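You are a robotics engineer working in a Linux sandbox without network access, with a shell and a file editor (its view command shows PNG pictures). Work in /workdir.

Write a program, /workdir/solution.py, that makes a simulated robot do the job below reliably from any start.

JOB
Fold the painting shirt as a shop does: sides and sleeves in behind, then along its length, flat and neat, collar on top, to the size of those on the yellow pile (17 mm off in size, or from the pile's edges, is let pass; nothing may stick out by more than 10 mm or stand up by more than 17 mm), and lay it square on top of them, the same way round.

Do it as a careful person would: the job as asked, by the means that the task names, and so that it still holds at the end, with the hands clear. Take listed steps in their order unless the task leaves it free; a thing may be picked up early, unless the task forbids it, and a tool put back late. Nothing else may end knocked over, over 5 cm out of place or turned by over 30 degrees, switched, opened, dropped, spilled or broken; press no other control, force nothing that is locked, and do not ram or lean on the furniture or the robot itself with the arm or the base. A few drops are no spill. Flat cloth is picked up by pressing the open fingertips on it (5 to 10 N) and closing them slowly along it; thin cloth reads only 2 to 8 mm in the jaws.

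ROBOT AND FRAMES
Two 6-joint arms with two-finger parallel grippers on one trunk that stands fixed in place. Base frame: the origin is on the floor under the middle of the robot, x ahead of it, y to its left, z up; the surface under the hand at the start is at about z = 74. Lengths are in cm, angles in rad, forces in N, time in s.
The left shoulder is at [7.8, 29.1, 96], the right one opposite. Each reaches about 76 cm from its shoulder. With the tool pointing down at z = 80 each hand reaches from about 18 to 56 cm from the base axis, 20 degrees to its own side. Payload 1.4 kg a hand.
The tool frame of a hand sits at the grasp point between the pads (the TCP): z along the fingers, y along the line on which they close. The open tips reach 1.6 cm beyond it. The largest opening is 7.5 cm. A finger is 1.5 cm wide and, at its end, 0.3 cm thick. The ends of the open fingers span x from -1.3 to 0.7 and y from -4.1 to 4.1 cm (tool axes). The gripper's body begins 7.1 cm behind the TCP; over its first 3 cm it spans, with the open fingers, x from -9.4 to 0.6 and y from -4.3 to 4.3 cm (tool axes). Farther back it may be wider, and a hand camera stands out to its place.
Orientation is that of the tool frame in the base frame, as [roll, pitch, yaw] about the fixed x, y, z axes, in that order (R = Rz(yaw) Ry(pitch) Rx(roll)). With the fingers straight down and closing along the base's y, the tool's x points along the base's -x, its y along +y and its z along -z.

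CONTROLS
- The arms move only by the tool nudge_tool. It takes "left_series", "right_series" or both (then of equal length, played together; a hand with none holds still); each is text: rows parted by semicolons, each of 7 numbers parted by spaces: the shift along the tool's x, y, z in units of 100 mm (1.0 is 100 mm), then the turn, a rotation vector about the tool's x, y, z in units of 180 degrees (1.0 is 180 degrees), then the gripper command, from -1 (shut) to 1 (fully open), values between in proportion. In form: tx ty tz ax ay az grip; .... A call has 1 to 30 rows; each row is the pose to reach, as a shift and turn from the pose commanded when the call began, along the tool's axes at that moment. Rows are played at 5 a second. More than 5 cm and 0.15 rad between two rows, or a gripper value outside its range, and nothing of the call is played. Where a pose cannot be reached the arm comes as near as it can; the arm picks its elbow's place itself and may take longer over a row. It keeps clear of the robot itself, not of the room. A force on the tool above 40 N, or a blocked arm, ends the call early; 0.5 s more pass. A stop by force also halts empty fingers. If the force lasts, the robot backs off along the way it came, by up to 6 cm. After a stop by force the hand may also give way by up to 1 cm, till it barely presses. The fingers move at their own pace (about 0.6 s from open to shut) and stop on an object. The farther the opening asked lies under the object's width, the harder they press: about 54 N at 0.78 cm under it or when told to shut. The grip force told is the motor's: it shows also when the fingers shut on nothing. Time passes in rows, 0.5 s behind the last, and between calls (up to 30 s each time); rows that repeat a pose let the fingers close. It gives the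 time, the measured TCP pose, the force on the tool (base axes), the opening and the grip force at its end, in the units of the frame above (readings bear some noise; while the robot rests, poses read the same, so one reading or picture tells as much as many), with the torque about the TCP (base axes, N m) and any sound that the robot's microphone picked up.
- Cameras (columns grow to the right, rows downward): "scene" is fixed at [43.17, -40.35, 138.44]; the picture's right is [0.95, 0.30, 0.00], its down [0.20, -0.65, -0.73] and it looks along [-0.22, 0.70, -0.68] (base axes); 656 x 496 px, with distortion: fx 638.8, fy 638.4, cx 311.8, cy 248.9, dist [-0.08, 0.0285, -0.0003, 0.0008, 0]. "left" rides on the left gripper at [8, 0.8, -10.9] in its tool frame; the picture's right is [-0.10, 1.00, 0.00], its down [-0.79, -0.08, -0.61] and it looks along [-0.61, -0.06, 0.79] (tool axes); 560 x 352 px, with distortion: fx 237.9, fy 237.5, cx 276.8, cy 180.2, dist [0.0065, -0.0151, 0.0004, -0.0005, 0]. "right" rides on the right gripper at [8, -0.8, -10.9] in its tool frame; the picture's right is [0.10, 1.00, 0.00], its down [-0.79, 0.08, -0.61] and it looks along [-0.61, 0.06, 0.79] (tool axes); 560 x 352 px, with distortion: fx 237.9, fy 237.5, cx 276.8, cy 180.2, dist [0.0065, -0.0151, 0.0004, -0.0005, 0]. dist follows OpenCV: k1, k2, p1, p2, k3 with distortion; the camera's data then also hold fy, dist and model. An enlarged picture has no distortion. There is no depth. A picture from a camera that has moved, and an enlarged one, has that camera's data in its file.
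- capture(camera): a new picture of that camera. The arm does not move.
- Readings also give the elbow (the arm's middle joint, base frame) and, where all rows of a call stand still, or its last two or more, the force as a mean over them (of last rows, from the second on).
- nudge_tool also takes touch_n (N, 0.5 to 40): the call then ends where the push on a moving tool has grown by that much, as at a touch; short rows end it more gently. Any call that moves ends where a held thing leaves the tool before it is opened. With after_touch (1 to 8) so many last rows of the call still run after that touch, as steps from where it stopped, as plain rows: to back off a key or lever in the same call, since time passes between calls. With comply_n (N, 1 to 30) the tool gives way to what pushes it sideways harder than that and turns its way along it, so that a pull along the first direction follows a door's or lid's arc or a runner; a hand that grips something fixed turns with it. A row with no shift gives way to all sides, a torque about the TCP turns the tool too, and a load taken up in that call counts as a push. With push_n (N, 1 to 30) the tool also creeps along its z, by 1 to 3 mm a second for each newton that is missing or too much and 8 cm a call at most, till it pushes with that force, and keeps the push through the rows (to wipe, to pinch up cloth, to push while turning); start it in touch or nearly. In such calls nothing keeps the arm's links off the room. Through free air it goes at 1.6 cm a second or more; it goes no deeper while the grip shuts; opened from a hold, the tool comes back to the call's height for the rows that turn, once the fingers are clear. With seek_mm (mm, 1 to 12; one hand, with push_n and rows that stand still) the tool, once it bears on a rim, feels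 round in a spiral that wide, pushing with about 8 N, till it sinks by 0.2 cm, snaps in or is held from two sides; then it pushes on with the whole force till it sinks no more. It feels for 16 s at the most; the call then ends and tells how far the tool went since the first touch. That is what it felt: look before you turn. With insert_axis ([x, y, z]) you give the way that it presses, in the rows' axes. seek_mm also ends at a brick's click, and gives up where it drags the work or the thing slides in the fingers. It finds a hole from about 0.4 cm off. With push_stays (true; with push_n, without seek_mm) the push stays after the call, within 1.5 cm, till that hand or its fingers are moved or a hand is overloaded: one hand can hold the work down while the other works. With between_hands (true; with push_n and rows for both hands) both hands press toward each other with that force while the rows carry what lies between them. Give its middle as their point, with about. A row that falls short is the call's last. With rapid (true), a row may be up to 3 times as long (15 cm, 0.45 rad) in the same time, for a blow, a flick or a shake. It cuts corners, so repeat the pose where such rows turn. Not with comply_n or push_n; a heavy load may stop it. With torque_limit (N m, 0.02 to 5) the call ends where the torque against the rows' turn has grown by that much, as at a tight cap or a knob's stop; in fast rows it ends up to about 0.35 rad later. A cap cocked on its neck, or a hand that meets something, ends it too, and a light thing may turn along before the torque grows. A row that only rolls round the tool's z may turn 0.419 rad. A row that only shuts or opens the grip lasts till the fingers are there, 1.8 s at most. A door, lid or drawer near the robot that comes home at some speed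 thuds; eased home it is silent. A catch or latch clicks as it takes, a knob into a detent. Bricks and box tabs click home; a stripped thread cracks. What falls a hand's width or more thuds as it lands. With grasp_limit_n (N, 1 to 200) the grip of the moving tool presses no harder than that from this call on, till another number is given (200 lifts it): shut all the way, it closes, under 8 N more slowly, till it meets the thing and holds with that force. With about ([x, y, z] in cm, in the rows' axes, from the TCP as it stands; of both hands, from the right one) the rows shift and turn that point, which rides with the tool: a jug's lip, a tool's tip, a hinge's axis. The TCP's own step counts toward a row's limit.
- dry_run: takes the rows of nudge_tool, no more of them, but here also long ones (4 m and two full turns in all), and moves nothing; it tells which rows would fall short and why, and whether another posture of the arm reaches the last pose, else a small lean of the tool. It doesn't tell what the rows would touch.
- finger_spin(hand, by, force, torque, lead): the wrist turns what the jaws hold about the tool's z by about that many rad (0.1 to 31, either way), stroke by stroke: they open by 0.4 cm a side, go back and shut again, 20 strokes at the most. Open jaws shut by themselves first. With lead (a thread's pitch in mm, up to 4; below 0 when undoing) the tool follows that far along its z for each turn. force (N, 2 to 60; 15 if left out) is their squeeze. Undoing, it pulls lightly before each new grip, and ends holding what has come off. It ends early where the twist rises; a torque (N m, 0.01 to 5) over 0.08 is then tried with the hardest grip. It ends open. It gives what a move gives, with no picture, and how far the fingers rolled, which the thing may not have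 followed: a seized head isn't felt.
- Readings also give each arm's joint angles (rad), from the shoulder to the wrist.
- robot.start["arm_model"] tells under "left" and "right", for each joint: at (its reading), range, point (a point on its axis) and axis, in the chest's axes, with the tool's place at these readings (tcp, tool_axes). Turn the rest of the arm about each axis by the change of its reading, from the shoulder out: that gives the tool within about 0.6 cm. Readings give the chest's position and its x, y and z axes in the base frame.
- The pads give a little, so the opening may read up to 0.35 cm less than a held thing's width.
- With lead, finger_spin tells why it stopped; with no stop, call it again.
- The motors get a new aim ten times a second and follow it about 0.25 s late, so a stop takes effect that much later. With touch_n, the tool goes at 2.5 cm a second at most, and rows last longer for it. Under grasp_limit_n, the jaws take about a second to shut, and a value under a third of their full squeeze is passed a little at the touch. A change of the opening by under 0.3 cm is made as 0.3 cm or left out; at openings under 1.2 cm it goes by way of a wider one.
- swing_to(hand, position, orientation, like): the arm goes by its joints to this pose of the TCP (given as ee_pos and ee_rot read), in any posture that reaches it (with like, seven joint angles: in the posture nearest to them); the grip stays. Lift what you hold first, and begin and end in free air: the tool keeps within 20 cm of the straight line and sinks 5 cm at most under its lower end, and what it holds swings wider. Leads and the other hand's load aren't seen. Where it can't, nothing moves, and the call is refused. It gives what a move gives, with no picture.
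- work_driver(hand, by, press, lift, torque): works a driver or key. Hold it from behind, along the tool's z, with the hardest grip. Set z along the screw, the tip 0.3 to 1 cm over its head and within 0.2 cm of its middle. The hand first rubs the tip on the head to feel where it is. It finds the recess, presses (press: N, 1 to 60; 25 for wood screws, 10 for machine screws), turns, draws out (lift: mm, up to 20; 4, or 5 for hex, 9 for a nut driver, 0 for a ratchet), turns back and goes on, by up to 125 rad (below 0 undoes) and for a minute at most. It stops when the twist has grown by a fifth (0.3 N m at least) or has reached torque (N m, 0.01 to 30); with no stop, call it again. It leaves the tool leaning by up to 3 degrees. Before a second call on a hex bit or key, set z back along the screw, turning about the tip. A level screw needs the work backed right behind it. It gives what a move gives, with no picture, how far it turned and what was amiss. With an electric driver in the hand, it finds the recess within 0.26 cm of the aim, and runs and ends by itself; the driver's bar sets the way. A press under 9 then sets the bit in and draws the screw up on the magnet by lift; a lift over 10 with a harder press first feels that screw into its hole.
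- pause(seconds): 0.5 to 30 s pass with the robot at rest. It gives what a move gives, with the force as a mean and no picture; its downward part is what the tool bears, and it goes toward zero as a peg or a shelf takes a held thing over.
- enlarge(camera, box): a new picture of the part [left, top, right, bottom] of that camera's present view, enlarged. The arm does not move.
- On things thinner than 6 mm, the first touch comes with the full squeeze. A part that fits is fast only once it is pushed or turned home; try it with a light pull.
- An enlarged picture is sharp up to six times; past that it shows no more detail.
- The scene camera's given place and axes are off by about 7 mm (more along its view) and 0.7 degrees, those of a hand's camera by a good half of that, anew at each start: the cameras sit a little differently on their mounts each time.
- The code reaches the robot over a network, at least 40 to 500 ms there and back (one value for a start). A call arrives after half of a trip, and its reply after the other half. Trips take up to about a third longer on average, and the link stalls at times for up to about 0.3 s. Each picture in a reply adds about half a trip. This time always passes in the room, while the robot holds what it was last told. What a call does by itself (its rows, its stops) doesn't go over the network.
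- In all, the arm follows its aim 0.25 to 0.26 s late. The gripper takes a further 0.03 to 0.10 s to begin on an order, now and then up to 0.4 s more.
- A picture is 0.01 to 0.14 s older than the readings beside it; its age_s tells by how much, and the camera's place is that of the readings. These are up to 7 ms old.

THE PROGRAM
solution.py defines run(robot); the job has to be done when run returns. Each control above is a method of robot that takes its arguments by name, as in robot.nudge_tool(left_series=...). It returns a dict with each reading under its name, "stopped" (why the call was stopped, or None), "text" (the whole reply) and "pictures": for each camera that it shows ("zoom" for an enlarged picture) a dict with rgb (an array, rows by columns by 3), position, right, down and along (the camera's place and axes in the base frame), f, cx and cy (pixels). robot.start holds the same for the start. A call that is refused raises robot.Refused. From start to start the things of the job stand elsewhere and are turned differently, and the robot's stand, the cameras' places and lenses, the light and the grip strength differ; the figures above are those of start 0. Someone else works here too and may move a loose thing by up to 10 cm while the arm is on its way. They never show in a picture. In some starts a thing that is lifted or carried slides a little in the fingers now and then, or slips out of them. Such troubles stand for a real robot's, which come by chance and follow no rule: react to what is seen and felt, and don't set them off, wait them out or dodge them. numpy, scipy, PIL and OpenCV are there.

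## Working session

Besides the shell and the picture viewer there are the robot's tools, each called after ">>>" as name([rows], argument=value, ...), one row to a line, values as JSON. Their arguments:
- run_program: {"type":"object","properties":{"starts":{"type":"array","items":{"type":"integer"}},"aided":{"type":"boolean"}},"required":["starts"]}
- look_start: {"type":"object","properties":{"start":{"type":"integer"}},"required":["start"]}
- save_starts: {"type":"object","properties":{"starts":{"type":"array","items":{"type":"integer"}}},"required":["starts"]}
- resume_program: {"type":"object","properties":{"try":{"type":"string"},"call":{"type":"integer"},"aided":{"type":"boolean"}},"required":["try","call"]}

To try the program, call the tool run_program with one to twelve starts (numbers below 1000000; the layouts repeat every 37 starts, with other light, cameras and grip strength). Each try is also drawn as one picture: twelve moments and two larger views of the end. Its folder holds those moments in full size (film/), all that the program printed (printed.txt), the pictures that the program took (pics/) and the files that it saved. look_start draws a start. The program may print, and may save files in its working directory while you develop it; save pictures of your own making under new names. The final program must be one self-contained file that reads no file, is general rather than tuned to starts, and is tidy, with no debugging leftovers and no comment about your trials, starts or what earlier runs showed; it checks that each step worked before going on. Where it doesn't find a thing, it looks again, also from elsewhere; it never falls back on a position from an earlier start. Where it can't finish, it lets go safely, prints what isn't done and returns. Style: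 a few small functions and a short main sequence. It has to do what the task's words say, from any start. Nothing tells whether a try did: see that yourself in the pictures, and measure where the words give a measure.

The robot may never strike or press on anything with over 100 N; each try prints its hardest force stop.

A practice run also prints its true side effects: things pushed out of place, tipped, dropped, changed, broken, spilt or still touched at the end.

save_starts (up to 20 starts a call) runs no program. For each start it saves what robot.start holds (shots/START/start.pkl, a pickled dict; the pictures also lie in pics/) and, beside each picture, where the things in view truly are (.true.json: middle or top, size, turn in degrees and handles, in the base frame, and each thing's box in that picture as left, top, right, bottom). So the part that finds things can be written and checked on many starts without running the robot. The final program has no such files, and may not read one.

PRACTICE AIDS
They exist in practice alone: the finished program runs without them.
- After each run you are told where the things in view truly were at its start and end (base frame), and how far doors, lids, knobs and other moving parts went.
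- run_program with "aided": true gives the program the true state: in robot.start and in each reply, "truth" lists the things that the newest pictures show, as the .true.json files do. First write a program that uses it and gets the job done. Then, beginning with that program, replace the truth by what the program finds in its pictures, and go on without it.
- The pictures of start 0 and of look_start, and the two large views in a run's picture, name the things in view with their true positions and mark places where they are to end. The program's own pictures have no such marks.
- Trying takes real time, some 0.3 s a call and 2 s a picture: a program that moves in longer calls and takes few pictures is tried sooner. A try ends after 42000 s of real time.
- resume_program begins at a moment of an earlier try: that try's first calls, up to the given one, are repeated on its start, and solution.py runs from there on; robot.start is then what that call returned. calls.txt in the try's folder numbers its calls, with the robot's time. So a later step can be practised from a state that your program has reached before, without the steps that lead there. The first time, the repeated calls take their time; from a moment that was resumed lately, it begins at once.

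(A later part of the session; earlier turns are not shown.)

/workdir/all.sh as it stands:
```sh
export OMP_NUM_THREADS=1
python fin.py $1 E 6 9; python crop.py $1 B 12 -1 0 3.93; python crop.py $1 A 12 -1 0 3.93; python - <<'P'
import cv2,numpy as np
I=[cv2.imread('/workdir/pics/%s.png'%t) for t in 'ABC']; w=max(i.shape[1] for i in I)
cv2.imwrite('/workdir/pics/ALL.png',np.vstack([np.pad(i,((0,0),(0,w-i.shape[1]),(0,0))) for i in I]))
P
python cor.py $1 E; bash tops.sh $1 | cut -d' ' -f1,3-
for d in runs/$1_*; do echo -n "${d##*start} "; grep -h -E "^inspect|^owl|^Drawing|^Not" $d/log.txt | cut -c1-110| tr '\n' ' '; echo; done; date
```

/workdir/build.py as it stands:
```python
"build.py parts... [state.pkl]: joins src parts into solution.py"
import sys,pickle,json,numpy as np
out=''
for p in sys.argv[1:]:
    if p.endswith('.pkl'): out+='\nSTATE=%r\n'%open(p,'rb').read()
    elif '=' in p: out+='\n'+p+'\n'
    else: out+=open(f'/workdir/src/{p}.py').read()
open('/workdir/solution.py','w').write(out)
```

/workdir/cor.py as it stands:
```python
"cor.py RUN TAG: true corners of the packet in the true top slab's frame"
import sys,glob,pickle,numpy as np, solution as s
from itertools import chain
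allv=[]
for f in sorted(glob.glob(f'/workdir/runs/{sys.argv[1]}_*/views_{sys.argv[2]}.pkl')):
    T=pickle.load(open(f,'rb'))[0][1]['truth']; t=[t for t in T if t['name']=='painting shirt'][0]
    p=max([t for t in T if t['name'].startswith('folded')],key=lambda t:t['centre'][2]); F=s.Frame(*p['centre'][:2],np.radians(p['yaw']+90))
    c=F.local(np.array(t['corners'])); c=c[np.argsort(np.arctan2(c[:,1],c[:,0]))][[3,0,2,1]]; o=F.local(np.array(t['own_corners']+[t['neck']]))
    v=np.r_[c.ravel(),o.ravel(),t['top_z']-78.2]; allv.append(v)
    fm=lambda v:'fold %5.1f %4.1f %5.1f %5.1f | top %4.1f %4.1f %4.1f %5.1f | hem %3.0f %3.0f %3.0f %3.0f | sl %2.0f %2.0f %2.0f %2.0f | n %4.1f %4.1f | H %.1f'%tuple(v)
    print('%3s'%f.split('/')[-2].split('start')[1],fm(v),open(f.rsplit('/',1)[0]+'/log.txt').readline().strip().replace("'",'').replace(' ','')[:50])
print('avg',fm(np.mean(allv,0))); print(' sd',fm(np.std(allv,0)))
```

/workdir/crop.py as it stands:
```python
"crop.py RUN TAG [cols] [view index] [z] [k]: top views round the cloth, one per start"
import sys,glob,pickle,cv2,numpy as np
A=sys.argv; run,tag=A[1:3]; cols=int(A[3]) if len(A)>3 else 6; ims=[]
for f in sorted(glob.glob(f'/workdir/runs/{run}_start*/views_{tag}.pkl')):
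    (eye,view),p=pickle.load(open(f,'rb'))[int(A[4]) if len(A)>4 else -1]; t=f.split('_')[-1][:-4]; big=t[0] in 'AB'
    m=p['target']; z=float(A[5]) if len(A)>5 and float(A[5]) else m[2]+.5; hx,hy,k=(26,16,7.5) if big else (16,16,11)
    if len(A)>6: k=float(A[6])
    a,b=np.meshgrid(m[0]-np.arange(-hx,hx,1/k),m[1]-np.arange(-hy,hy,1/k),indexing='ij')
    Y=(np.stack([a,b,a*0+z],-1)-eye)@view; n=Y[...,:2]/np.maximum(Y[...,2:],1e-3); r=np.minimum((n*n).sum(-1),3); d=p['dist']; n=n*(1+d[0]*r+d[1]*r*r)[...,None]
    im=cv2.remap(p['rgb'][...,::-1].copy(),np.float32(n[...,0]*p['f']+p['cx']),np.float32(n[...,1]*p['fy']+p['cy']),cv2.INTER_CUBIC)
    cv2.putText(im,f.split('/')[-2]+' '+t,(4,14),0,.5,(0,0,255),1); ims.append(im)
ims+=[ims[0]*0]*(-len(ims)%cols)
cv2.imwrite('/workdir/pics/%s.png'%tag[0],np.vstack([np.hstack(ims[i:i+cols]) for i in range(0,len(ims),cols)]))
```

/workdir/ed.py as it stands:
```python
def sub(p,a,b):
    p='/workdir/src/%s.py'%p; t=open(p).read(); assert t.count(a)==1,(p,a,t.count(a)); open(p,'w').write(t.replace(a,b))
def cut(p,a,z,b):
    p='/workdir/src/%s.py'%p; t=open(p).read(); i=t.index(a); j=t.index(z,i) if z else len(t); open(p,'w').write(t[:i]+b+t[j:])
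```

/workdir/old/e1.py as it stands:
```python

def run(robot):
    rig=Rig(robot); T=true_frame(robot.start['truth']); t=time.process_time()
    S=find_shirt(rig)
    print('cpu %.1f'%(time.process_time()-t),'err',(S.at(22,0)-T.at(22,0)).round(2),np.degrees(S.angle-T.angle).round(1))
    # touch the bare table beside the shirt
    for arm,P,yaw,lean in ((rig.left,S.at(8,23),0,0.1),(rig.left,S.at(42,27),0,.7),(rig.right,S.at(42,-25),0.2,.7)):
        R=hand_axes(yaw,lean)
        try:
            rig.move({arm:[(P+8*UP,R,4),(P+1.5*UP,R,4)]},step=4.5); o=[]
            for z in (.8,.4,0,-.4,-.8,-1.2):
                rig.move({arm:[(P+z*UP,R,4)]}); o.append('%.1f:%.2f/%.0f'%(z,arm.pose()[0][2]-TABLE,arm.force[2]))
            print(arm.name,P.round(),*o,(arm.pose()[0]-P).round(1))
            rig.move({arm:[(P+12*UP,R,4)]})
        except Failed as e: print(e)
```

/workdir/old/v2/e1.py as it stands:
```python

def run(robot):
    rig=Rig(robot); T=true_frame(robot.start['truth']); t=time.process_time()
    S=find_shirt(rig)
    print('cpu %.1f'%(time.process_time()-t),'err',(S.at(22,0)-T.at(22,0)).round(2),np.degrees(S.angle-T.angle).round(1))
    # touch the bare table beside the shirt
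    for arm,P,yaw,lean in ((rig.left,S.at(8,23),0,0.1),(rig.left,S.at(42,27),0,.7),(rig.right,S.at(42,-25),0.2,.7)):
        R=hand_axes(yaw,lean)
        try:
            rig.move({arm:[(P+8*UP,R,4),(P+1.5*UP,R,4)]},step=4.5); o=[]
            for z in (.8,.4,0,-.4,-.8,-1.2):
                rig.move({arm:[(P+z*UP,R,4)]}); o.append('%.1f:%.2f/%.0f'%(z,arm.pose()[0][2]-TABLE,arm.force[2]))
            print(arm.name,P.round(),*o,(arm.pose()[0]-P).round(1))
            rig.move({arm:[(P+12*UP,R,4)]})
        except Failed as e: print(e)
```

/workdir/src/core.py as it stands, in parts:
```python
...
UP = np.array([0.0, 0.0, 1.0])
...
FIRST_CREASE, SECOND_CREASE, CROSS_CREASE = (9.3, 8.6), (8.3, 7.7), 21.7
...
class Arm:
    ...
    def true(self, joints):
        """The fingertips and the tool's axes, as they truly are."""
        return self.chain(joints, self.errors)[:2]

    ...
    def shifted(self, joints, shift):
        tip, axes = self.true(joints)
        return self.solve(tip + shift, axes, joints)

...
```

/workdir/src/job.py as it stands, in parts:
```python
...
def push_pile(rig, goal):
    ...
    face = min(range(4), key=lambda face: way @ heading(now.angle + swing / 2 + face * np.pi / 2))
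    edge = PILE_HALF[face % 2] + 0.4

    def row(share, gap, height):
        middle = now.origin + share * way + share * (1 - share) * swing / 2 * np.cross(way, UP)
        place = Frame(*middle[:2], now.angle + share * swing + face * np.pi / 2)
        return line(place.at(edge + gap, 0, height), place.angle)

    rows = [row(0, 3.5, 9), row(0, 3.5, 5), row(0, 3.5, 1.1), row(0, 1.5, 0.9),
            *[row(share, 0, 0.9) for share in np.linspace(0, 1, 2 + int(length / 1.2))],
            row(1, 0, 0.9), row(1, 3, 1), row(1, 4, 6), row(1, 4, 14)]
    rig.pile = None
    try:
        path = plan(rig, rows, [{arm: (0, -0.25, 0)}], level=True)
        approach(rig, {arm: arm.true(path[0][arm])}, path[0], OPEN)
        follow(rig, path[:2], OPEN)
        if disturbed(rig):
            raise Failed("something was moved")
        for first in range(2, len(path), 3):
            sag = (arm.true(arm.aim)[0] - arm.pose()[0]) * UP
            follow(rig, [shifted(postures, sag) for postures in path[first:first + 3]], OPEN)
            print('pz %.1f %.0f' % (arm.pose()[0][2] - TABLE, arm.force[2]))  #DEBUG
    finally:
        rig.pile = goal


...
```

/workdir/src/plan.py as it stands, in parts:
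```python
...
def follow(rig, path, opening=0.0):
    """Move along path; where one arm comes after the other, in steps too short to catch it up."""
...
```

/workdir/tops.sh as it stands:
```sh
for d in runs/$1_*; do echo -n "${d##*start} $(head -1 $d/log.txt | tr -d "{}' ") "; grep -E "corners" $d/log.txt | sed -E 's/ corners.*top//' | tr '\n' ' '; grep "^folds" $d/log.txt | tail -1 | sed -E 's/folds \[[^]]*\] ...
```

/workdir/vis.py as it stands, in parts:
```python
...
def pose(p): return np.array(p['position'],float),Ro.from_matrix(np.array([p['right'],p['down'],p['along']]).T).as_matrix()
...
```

>>> run_program(starts=[277,263,280,281,292,270,295,265,273,287,271,262], aided=true)

```text
start 277: the program ran to its end; ended at 256 s after 167 calls; force stops 0; side effects: none; picture: runs/031_start277/film.png
truly, at the start (base frame, cm): painting shirt middle [52.3, 10.9, 74.2], its own corners (two of the hem, then the upper outer ends) [[27.7, 25.4, 74.2], [30.8, -7.8, 74.2], [66.0, -13.2, 74.3], [61.4, 37.0, 74.3]], the middle of its top edge [72.5, 12.7, 74.2], 100% lying open; folded painting shirt middle [45.1, -35.5, 77.1], turned -97.0 degrees; folded painting shirt middle [46.1, -35.8, 75.0], turned -99.0 degrees
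truly, at the end (base frame, cm): painting shirt middle [44.4, -33.5, 79.3], its own corners (two of the hem, then the upper outer ends) [[55.2, -28.0, 78.6], [53.6, -40.0, 78.9], [49.8, -28.9, 80.0], [50.7, -35.1, 78.6]], the middle of its top edge [55.5, -34.6, 78.3], 28% lying open; folded painting shirt middle [46.6, -34.4, 77.1], turned -95.0 degrees; folded painting shirt middle [47.4, -34.8, 75.0], turned -96.0 degrees

start 263: the program ran to its end; ended at 260 s after 166 calls; force stops 0; side effects: none; picture: runs/031_start263/film.png
truly, at the start (base frame, cm): painting shirt middle [51.6, 15.1, 74.2], its own corners (two of the hem, then the upper outer ends) [[28.1, 31.3, 74.2], [28.8, -2.0, 74.2], [63.6, -9.9, 74.3], [62.6, 40.6, 74.3]], the middle of its top edge [71.9, 15.5, 74.2], 100% lying open; folded painting shirt middle [38.6, -28.6, 77.1], turned -60.0 degrees; folded painting shirt middle [39.1, -28.1, 75.0], turned -62.0 degrees
truly, at the end (base frame, cm): painting shirt middle [36.7, -29.2, 79.2], its own corners (two of the hem, then the upper outer ends) [[42.6, -18.8, 78.7], [47.2, -28.7, 78.5], [42.8, -23.8, 78.8], [43.6, -30.1, 79.1]], the middle of its top edge [46.9, -24.7, 78.4], 29% lying open; folded painting shirt middle [37.6, -28.7, 77.1], turned -63.0 degrees; folded painting shirt middle [38.3, -28.5, 75.0], turned -64.0 degrees

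start 280: the program ran to its end; ended at 274 s after 167 calls; force stops 0; side effects: none; picture: runs/031_start280/film.png
truly, at the start (base frame, cm): painting shirt middle [50.7, 8.5, 74.2], its own corners (two of the hem, then the upper outer ends) [[23.8, 18.1, 74.2], [33.0, -13.9, 74.2], [68.7, -12.6, 74.3], [54.6, 35.8, 74.2]], the middle of its top edge [70.2, 14.1, 74.2], 100% lying open; folded painting shirt middle [41.0, -35.5, 77.1], turned -60.0 degrees; folded painting shirt middle [41.6, -35.0, 75.0], turned -62.0 degrees
truly, at the end (base frame, cm): painting shirt middle [39.8, -37.7, 79.3], its own corners (two of the hem, then the upper outer ends) [[44.5, -23.1, 78.9], [48.9, -33.7, 78.6], [41.8, -31.9, 79.3], [44.7, -44.9, 78.7]], the middle of its top edge [50.7, -33.9, 78.4], 28% lying open; folded painting shirt middle [40.6, -36.0, 77.1], turned -63.0 degrees; folded painting shirt middle [41.4, -35.7, 75.0], turned -63.0 degrees

start 281: the program ran to its end; ended at 335 s after 170 calls; force stops 0; side effects: none; picture: runs/031_start281/film.png
truly, at the start (base frame, cm): painting shirt middle [45.9, 0.9, 74.2], its own corners (two of the hem, then the upper outer ends) [[20.2, 13.3, 74.2], [26.0, -19.5, 74.2], [61.6, -22.0, 74.3], [52.9, 27.8, 74.3]], the middle of its top edge [65.9, 4.4, 74.2], 100% lying open; folded painting shirt middle [32.9, -40.6, 77.1], turned -112.0 degrees; folded painting shirt middle [33.8, -40.2, 75.0], turned -115.0 degrees
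truly, at the end (base frame, cm): painting shirt middle [32.6, -39.5, 79.2], its own corners (two of the hem, then the upper outer ends) [[43.0, -39.4, 78.5], [38.6, -48.0, 78.5], [38.3, -35.3, 80.1], [38.4, -42.5, 78.6]], the middle of its top edge [41.7, -46.0, 78.3], 28% lying open; folded painting shirt middle [33.5, -40.6, 77.1], turned -115.0 degrees; folded painting shirt middle [34.4, -40.4, 75.0], turned -115.0 degrees

start 292: the program ran to its end; ended at 278 s after 169 calls; force stops 0; side effects: none; picture: runs/031_start292/film.png
truly, at the start (base frame, cm): painting shirt middle [47.6, -4.3, 74.2], its own corners (two of the hem, then the upper outer ends) [[22.2, 8.6, 74.2], [27.2, -24.3, 74.2], [62.8, -27.5, 74.3], [55.1, 22.4, 74.3]], the middle of its top edge [67.7, -1.2, 74.2], 100% lying open; folded painting shirt middle [34.3, -43.5, 77.1], turned -92.0 degrees; folded painting shirt middle [35.3, -43.4, 75.0], turned -94.0 degrees
truly, at the end (base frame, cm): painting shirt middle [33.1, -42.3, 79.2], its own corners (two of the hem, then the upper outer ends) [[43.0, -37.7, 79.1], [41.0, -49.6, 78.8], [37.9, -36.4, 80.4], [37.8, -45.2, 78.7]], the middle of its top edge [44.4, -44.5, 78.3], 29% lying open; folded painting shirt middle [34.3, -43.1, 77.1], turned -96.0 degrees; folded painting shirt middle [35.4, -43.3, 75.0], turned -96.0 degrees

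start 270: the program ran to its end; ended at 315 s after 186 calls; force stops 1, the hardest at 40 N; side effects: none; picture: runs/031_start270/film.png
truly, at the start (base frame, cm): painting shirt middle [46.8, 12.1, 74.2], its own corners (two of the hem, then the upper outer ends) [[21.6, 25.5, 74.2], [26.1, -7.5, 74.2], [61.6, -11.4, 74.3], [54.8, 38.6, 74.3]], the middle of its top edge [66.9, 14.8, 74.2], 100% lying open; folded painting shirt middle [49.5, -32.7, 77.1], turned -78.0 degrees; folded painting shirt middle [50.6, -31.5, 75.0], turned -81.0 degrees
truly, at the end (base frame, cm): painting shirt middle [47.4, -32.2, 79.3], its own corners (two of the hem, then the upper outer ends) [[54.9, -25.5, 78.9], [57.2, -35.3, 78.6], [51.7, -30.9, 78.6], [50.9, -30.2, 80.0]], the middle of its top edge [58.8, -32.0, 78.3], 29% lying open; folded painting shirt middle [48.7, -32.3, 77.1], turned -81.0 degrees; folded painting shirt middle [49.9, -31.3, 75.0], turned -81.0 degrees

start 295: the program ran to its end; ended at 251 s after 169 calls; force stops 0; side effects: none; picture: runs/031_start295/film.png
truly, at the start (base frame, cm): painting shirt middle [50.1, 7.1, 74.2], its own corners (two of the hem, then the upper outer ends) [[28.7, 26.0, 74.2], [25.4, -7.2, 74.2], [59.0, -19.1, 74.3], [63.9, 31.1, 74.3]], the middle of its top edge [70.3, 5.2, 74.2], 100% lying open; folded painting shirt middle [44.0, -39.5, 77.1], turned -64.0 degrees; folded painting shirt middle [44.7, -39.0, 75.0], turned -67.0 degrees
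truly, at the end (base frame, cm): painting shirt middle [43.0, -40.3, 79.2], its own corners (two of the hem, then the upper outer ends) [[49.7, -31.5, 78.3], [53.2, -41.3, 78.9], [44.8, -34.0, 79.9], [50.2, -38.6, 78.7]], the middle of its top edge [53.3, -36.6, 78.3], 28% lying open; folded painting shirt middle [43.6, -39.9, 77.1], turned -68.0 degrees; folded painting shirt middle [44.6, -39.4, 75.0], turned -68.0 degrees

start 265: the program ran to its end; ended at 275 s after 169 calls; force stops 0; side effects: none; picture: runs/031_start265/film.png
truly, at the start (base frame, cm): painting shirt middle [46.9, 5.5, 74.2], its own corners (two of the hem, then the upper outer ends) [[24.2, 22.7, 74.2], [23.3, -10.5, 74.2], [57.7, -20.0, 74.3], [59.0, 30.4, 74.3]], the middle of its top edge [67.2, 5.0, 74.2], 100% lying open; folded painting shirt middle [44.1, -38.4, 77.1], turned -95.0 degrees; folded painting shirt middle [45.1, -38.5, 75.0], turned -97.0 degrees
truly, at the end (base frame, cm): painting shirt middle [43.9, -38.0, 79.2], its own corners (two of the hem, then the upper outer ends) [[53.7, -33.5, 78.4], [52.5, -42.3, 78.4], [50.8, -34.5, 79.5], [49.9, -41.4, 79.0]], the middle of its top edge [54.9, -40.0, 78.3], 28% lying open; folded painting shirt middle [45.2, -38.2, 77.1], turned -97.0 degrees; folded painting shirt middle [46.2, -38.6, 75.0], turned -97.0 degrees

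start 273: the program ran to its end; ended at 298 s after 189 calls; force stops 0; side effects: none; picture: runs/031_start273/film.png
truly, at the start (base frame, cm): painting shirt middle [47.1, 0.0, 74.2], its own corners (two of the hem, then the upper outer ends) [[21.2, 11.9, 74.2], [27.6, -20.8, 74.2], [63.2, -22.5, 74.3], [53.5, 27.0, 74.3]], the middle of its top edge [67.0, 3.9, 74.2], 100% lying open; folded painting shirt middle [45.3, -45.6, 77.1], turned -114.0 degrees; folded painting shirt middle [46.2, -45.2, 75.0], turned -117.0 degrees
truly, at the end (base frame, cm): painting shirt middle [45.7, -45.5, 79.2], its own corners (two of the hem, then the upper outer ends) [[54.6, -44.4, 78.6], [50.8, -50.2, 78.5], [53.8, -46.1, 79.2], [51.8, -48.6, 78.3]], the middle of its top edge [55.4, -51.6, 78.3], 30% lying open; folded painting shirt middle [46.3, -45.8, 77.1], turned -115.0 degrees; folded painting shirt middle [47.2, -45.5, 75.0], turned -116.0 degrees

start 287: the program ran to its end; ended at 308 s after 161 calls; force stops 0; side effects: none; picture: runs/031_start287/film.png
truly, at the start (base frame, cm): painting shirt middle [43.6, 4.6, 74.2], its own corners (two of the hem, then the upper outer ends) [[23.1, 24.5, 74.2], [18.3, -8.5, 74.2], [51.2, -22.0, 74.3], [58.6, 27.9, 74.3]], the middle of its top edge [63.7, 1.7, 74.2], 100% lying open; folded painting shirt middle [37.7, -42.9, 77.1], turned -68.0 degrees; folded painting shirt middle [38.5, -42.1, 75.0], turned -71.0 degrees
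truly, at the end (base frame, cm): painting shirt middle [34.8, -43.0, 79.2], its own corners (two of the hem, then the upper outer ends) [[41.9, -35.0, 78.6], [47.1, -46.6, 78.8], [37.7, -37.1, 79.7], [39.9, -41.8, 78.7]], the middle of its top edge [45.6, -40.0, 78.3], 30% lying open; folded painting shirt middle [36.7, -42.8, 77.1], turned -72.0 degrees; folded painting shirt middle [37.7, -42.1, 75.0], turned -72.0 degrees

start 271: the program ran to its end; ended at 252 s after 161 calls; force stops 0; side effects: none; picture: runs/031_start271/film.png
truly, at the start (base frame, cm): painting shirt middle [42.5, 4.7, 74.2], its own corners (two of the hem, then the upper outer ends) [[19.5, 21.5, 74.2], [19.2, -11.8, 74.2], [53.8, -20.6, 74.3], [54.2, 29.8, 74.3]], the middle of its top edge [62.8, 4.6, 74.2], 100% lying open; folded painting shirt middle [42.4, -41.3, 77.1], turned -108.0 degrees; folded painting shirt middle [43.4, -41.1, 75.0], turned -110.0 degrees
truly, at the end (base frame, cm): painting shirt middle [41.8, -39.8, 79.2], its own corners (two of the hem, then the upper outer ends) [[52.3, -39.4, 78.5], [49.5, -48.3, 78.7], [48.9, -38.8, 79.3], [45.6, -42.2, 78.6]], the middle of its top edge [51.9, -44.4, 78.3], 29% lying open; folded painting shirt middle [43.6, -41.1, 77.1], turned -109.0 degrees; folded painting shirt middle [44.5, -41.1, 75.0], turned -109.0 degrees

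start 262: the program ran to its end; ended at 309 s after 175 calls; force stops 0; side effects: none; picture: runs/031_start262/film.png
truly, at the start (base frame, cm): painting shirt middle [43.5, -10.2, 74.2], its own corners (two of the hem, then the upper outer ends) [[19.5, 5.2, 74.2], [21.3, -28.1, 74.2], [56.4, -34.7, 74.3], [53.6, 15.7, 74.3]], the middle of its top edge [63.8, -9.0, 74.2], 100% lying open; folded painting shirt middle [36.2, -46.3, 77.1], turned -106.0 degrees; folded painting shirt middle [37.2, -46.2, 75.0], turned -108.0 degrees
truly, at the end (base frame, cm): painting shirt middle [35.9, -43.9, 79.5], its own corners (two of the hem, then the upper outer ends) [[46.4, -38.5, 76.8], [41.4, -51.0, 78.3], [41.3, -40.2, 81.1], [39.7, -49.0, 78.7]], the middle of its top edge [47.0, -47.0, 78.3], 29% lying open; folded painting shirt middle [36.7, -46.0, 77.1], turned -108.0 degrees; folded painting shirt middle [37.7, -46.1, 75.0], turned -109.0 degrees
```

```bash
cd /workdir && bash all.sh 031
```

```text
262 fold  -9.7  7.8 -12.0  -8.0 | top  8.4 11.3  9.9  -5.8 | hem   7  10   6  -3 | sl  3  7  4 -2 | n 10.1  2.3 | H 3.8 {}
263 fold -11.1  7.9 -11.1  -7.6 | top  7.9 10.0  8.2 -10.3 | hem   9   7   9  -4 | sl  7  2  5 -4 | n 10.0 -0.5 | H 2.9 {}
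265 fold -11.0  8.4 -11.6  -7.5 | top  8.3 10.1  7.2 -10.5 | hem   8   6   8  -3 | sl  5  4  5 -3 | n  9.7 -0.8 | H 2.9 {cg:5.8}
270 fold -10.3  8.9 -11.1  -8.1 | top  8.4  9.8 11.4  -6.8 | hem   7   6   8  -4 | sl  3  1  3  2 | n 10.1 -1.3 | H 3.1 {}
271 fold -12.1  8.8 -12.1  -8.0 | top  6.8 11.4  7.5 -10.2 | hem   8   4   8  -5 | sl  4  4  2 -0 | n  8.9 -0.4 | H 2.8 {}
273 fold -10.9  8.2 -10.2  -8.5 | top  8.2 11.4  9.0 -10.8 | hem   7   5   6  -2 | sl  7  3  6 -0 | n 10.8 -1.3 | H 3.3 {cg:5.8}
277 fold -11.6  8.3 -12.3  -8.1 | top  5.7 11.9  7.7  -8.2 | hem   8   7   8  -5 | sl  2  6  4 -0 | n  8.9  0.6 | H 3.1 {}
280 fold -10.6  6.4 -11.1  -8.5 | top  9.4  9.7  9.1 -10.5 | hem   9  10   8  -2 | sl  3  3 -0 -10 | n 10.0 -2.7 | H 3.0 {}
281 fold -10.8  8.7 -11.1  -7.7 | top  7.5 11.5  9.0  -9.4 | hem   8   5   8  -5 | sl  2  7  5  0 | n  9.7 -1.4 | H 3.1 {}
287 fold -12.2  9.0 -11.0  -8.5 | top  6.9 11.5  8.0  -9.8 | hem   8   6   9  -7 | sl  3  5  4 -0 | n  9.4 -0.1 | H 2.8 {cg:5.8}
292 fold -10.9  9.2 -11.3  -8.0 | top  8.6 10.3 10.3  -7.4 | hem   8   6   7  -6 | sl  3  7  4 -2 | n 10.2 -0.6 | H 2.7 {}
295 fold -10.5  7.4 -11.0  -8.0 | top  7.6 10.6  9.0  -9.3 | hem   9   6   8  -5 | sl  3  5  7 -1 | n 10.3 -0.6 | H 2.9 {cg:5.8}
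avg fold -11.0  8.2 -11.3  -8.0 | top  7.8 10.8  8.9  -9.1 | hem   8   6   8  -4 | sl  4  5  4 -2 | n  9.8 -0.6 | H 3.0
 sd fold   0.7  0.7   0.6   0.3 | top  0.9  0.8  1.2   1.6 | hem   1   2   1   1 | sl  2  2  2  3 | n  0.5  1.2 | H 0.3
262 A 76.2 B 76.9 C 82.5 E 82.0 [1, -1] [8.4 7.6 8.9 7.1]  left 0.77  right 0.49  
263 A 77.0 B 76.6 C 82.0 E 81.1 [1, -1] [10.1  7.   7.3  7.5]  left 0.63  right 0.63  
265 A 76.6 B 76.7 C 82.1 E 81.1 [1, -1] [9.  8.6 8.3 6.4]  left 0.62  right 0.64  
270 A 76.0 B 77.0 C 82.2 E 81.3 [1, -1] [10.   8.6  8.3  6.6]  left 0.65  right 0.65  
271 A 76.3 B 76.5 C 81.7 E 81.0 [1, -1] [8.7 9.6 9.3 6.5]  left 0.70  right 0.76  Not done: folding the shirt onto the pile; the shirt reaches too far over the pile's edge. 
273 A 76.1 B 76.5 C 81.9 E 81.5 [1, -1] [10.7  8.7  6.3  7.6]  left 0.84  right 0.84  
277 A 76.9 B 76.6 C 82.5 E 81.3 [1, -1] [9.8 7.2 7.8 7.3]  left 0.68  right 0.68  Not done: folding the shirt onto the pile; the shirt reaches too far over the pile's edge. 
280 A 76.8 B 76.8 C 82.0 E 81.2 [1, -1] [8.6 7.5 9.  6.7]  left 0.80  right 0.68  
281 A 76.3 B 76.8 C 82.1 E 81.3 [1, -1] [8.7 9.3 9.2 5. ]  left 0.72  right 0.84  
287 A 76.1 B 76.3 C 81.7 E 81.0 [1, -1] [9.2 9.7 9.  6.8]  left 0.62  right 0.62  
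292 A 76.6 B 76.7 C 82.5 E 80.9 [1, -1] [9.4 9.1 7.8 6.5]  left 0.62  right 0.66  
295 A 76.4 B 76.6 C 82.1 E 81.1 [1, -1] [8.9 7.4 7.5 7.3]  left 0.50  right 0.85  
262 owl [ 0.8 -0.3] owl [1.  1.1] inspect [0.6 1.8 2.1] 
263 owl [ 0.6 -0.5] owl [-0.2 -0.8] inspect [0.6 3.3 3.9] 
265 owl [ 0.8 -0.6] owl [-0.7  0.2] inspect [0.8 1.1 1.3] 
270 Drawing back: a move ended early: stopped in row 3 (right hand): the force on the tool passed its limit at 40  owl [0.  0.1] owl [ 0.5 -0.1] inspect [0.8 1.3 1.4] 
271 owl [ 0.7 -0.6] owl [-0.1  0.6] inspect [1.5 1.9 2. ] Not done: folding the shirt onto the pile; the shirt reaches too far over the pile's edge. 
273 owl [ 1.6 -1.5] owl [ 0.6 -0.4] inspect [0.6 1.2 1.3] 
277 owl [0.7 0.3] owl [-1.3  0.4] inspect [1.2 1.8 2.1] Not done: folding the shirt onto the pile; the shirt reaches too far over the pile's edge. 
280 owl [ 0.1 -0.3] owl [-0.6 -0.9] inspect [0.8 1.2 1.3] 
281 owl [ 0.3 -0.3] owl [-0.3  0.6] inspect [0.6 1.3 1.6] 
287 owl [ 0.9 -0.2] owl [-1.1  0.8] inspect [0.9 1.2 1.5] 
292 owl [ 0.5 -0.2] owl [-0.   0.5] inspect [0.7 1.2 1.3] 
295 owl [-0.2 -0.4] owl [-0.5  0.1] inspect [0.4 1.2 1.4] 
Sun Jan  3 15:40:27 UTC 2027
```

View /workdir/pics/ALL.png

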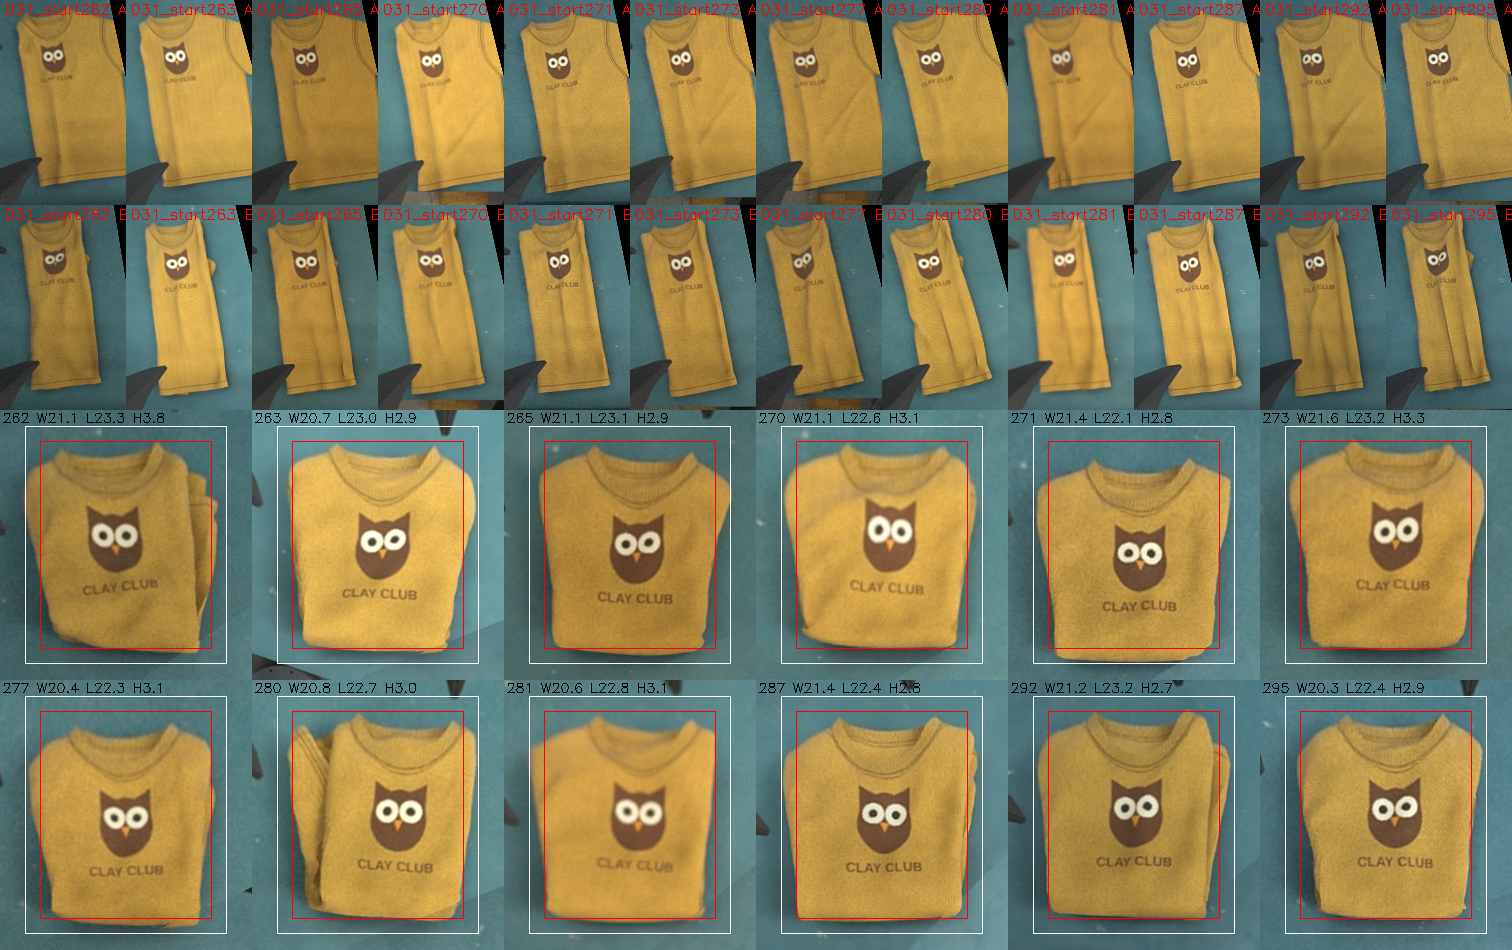

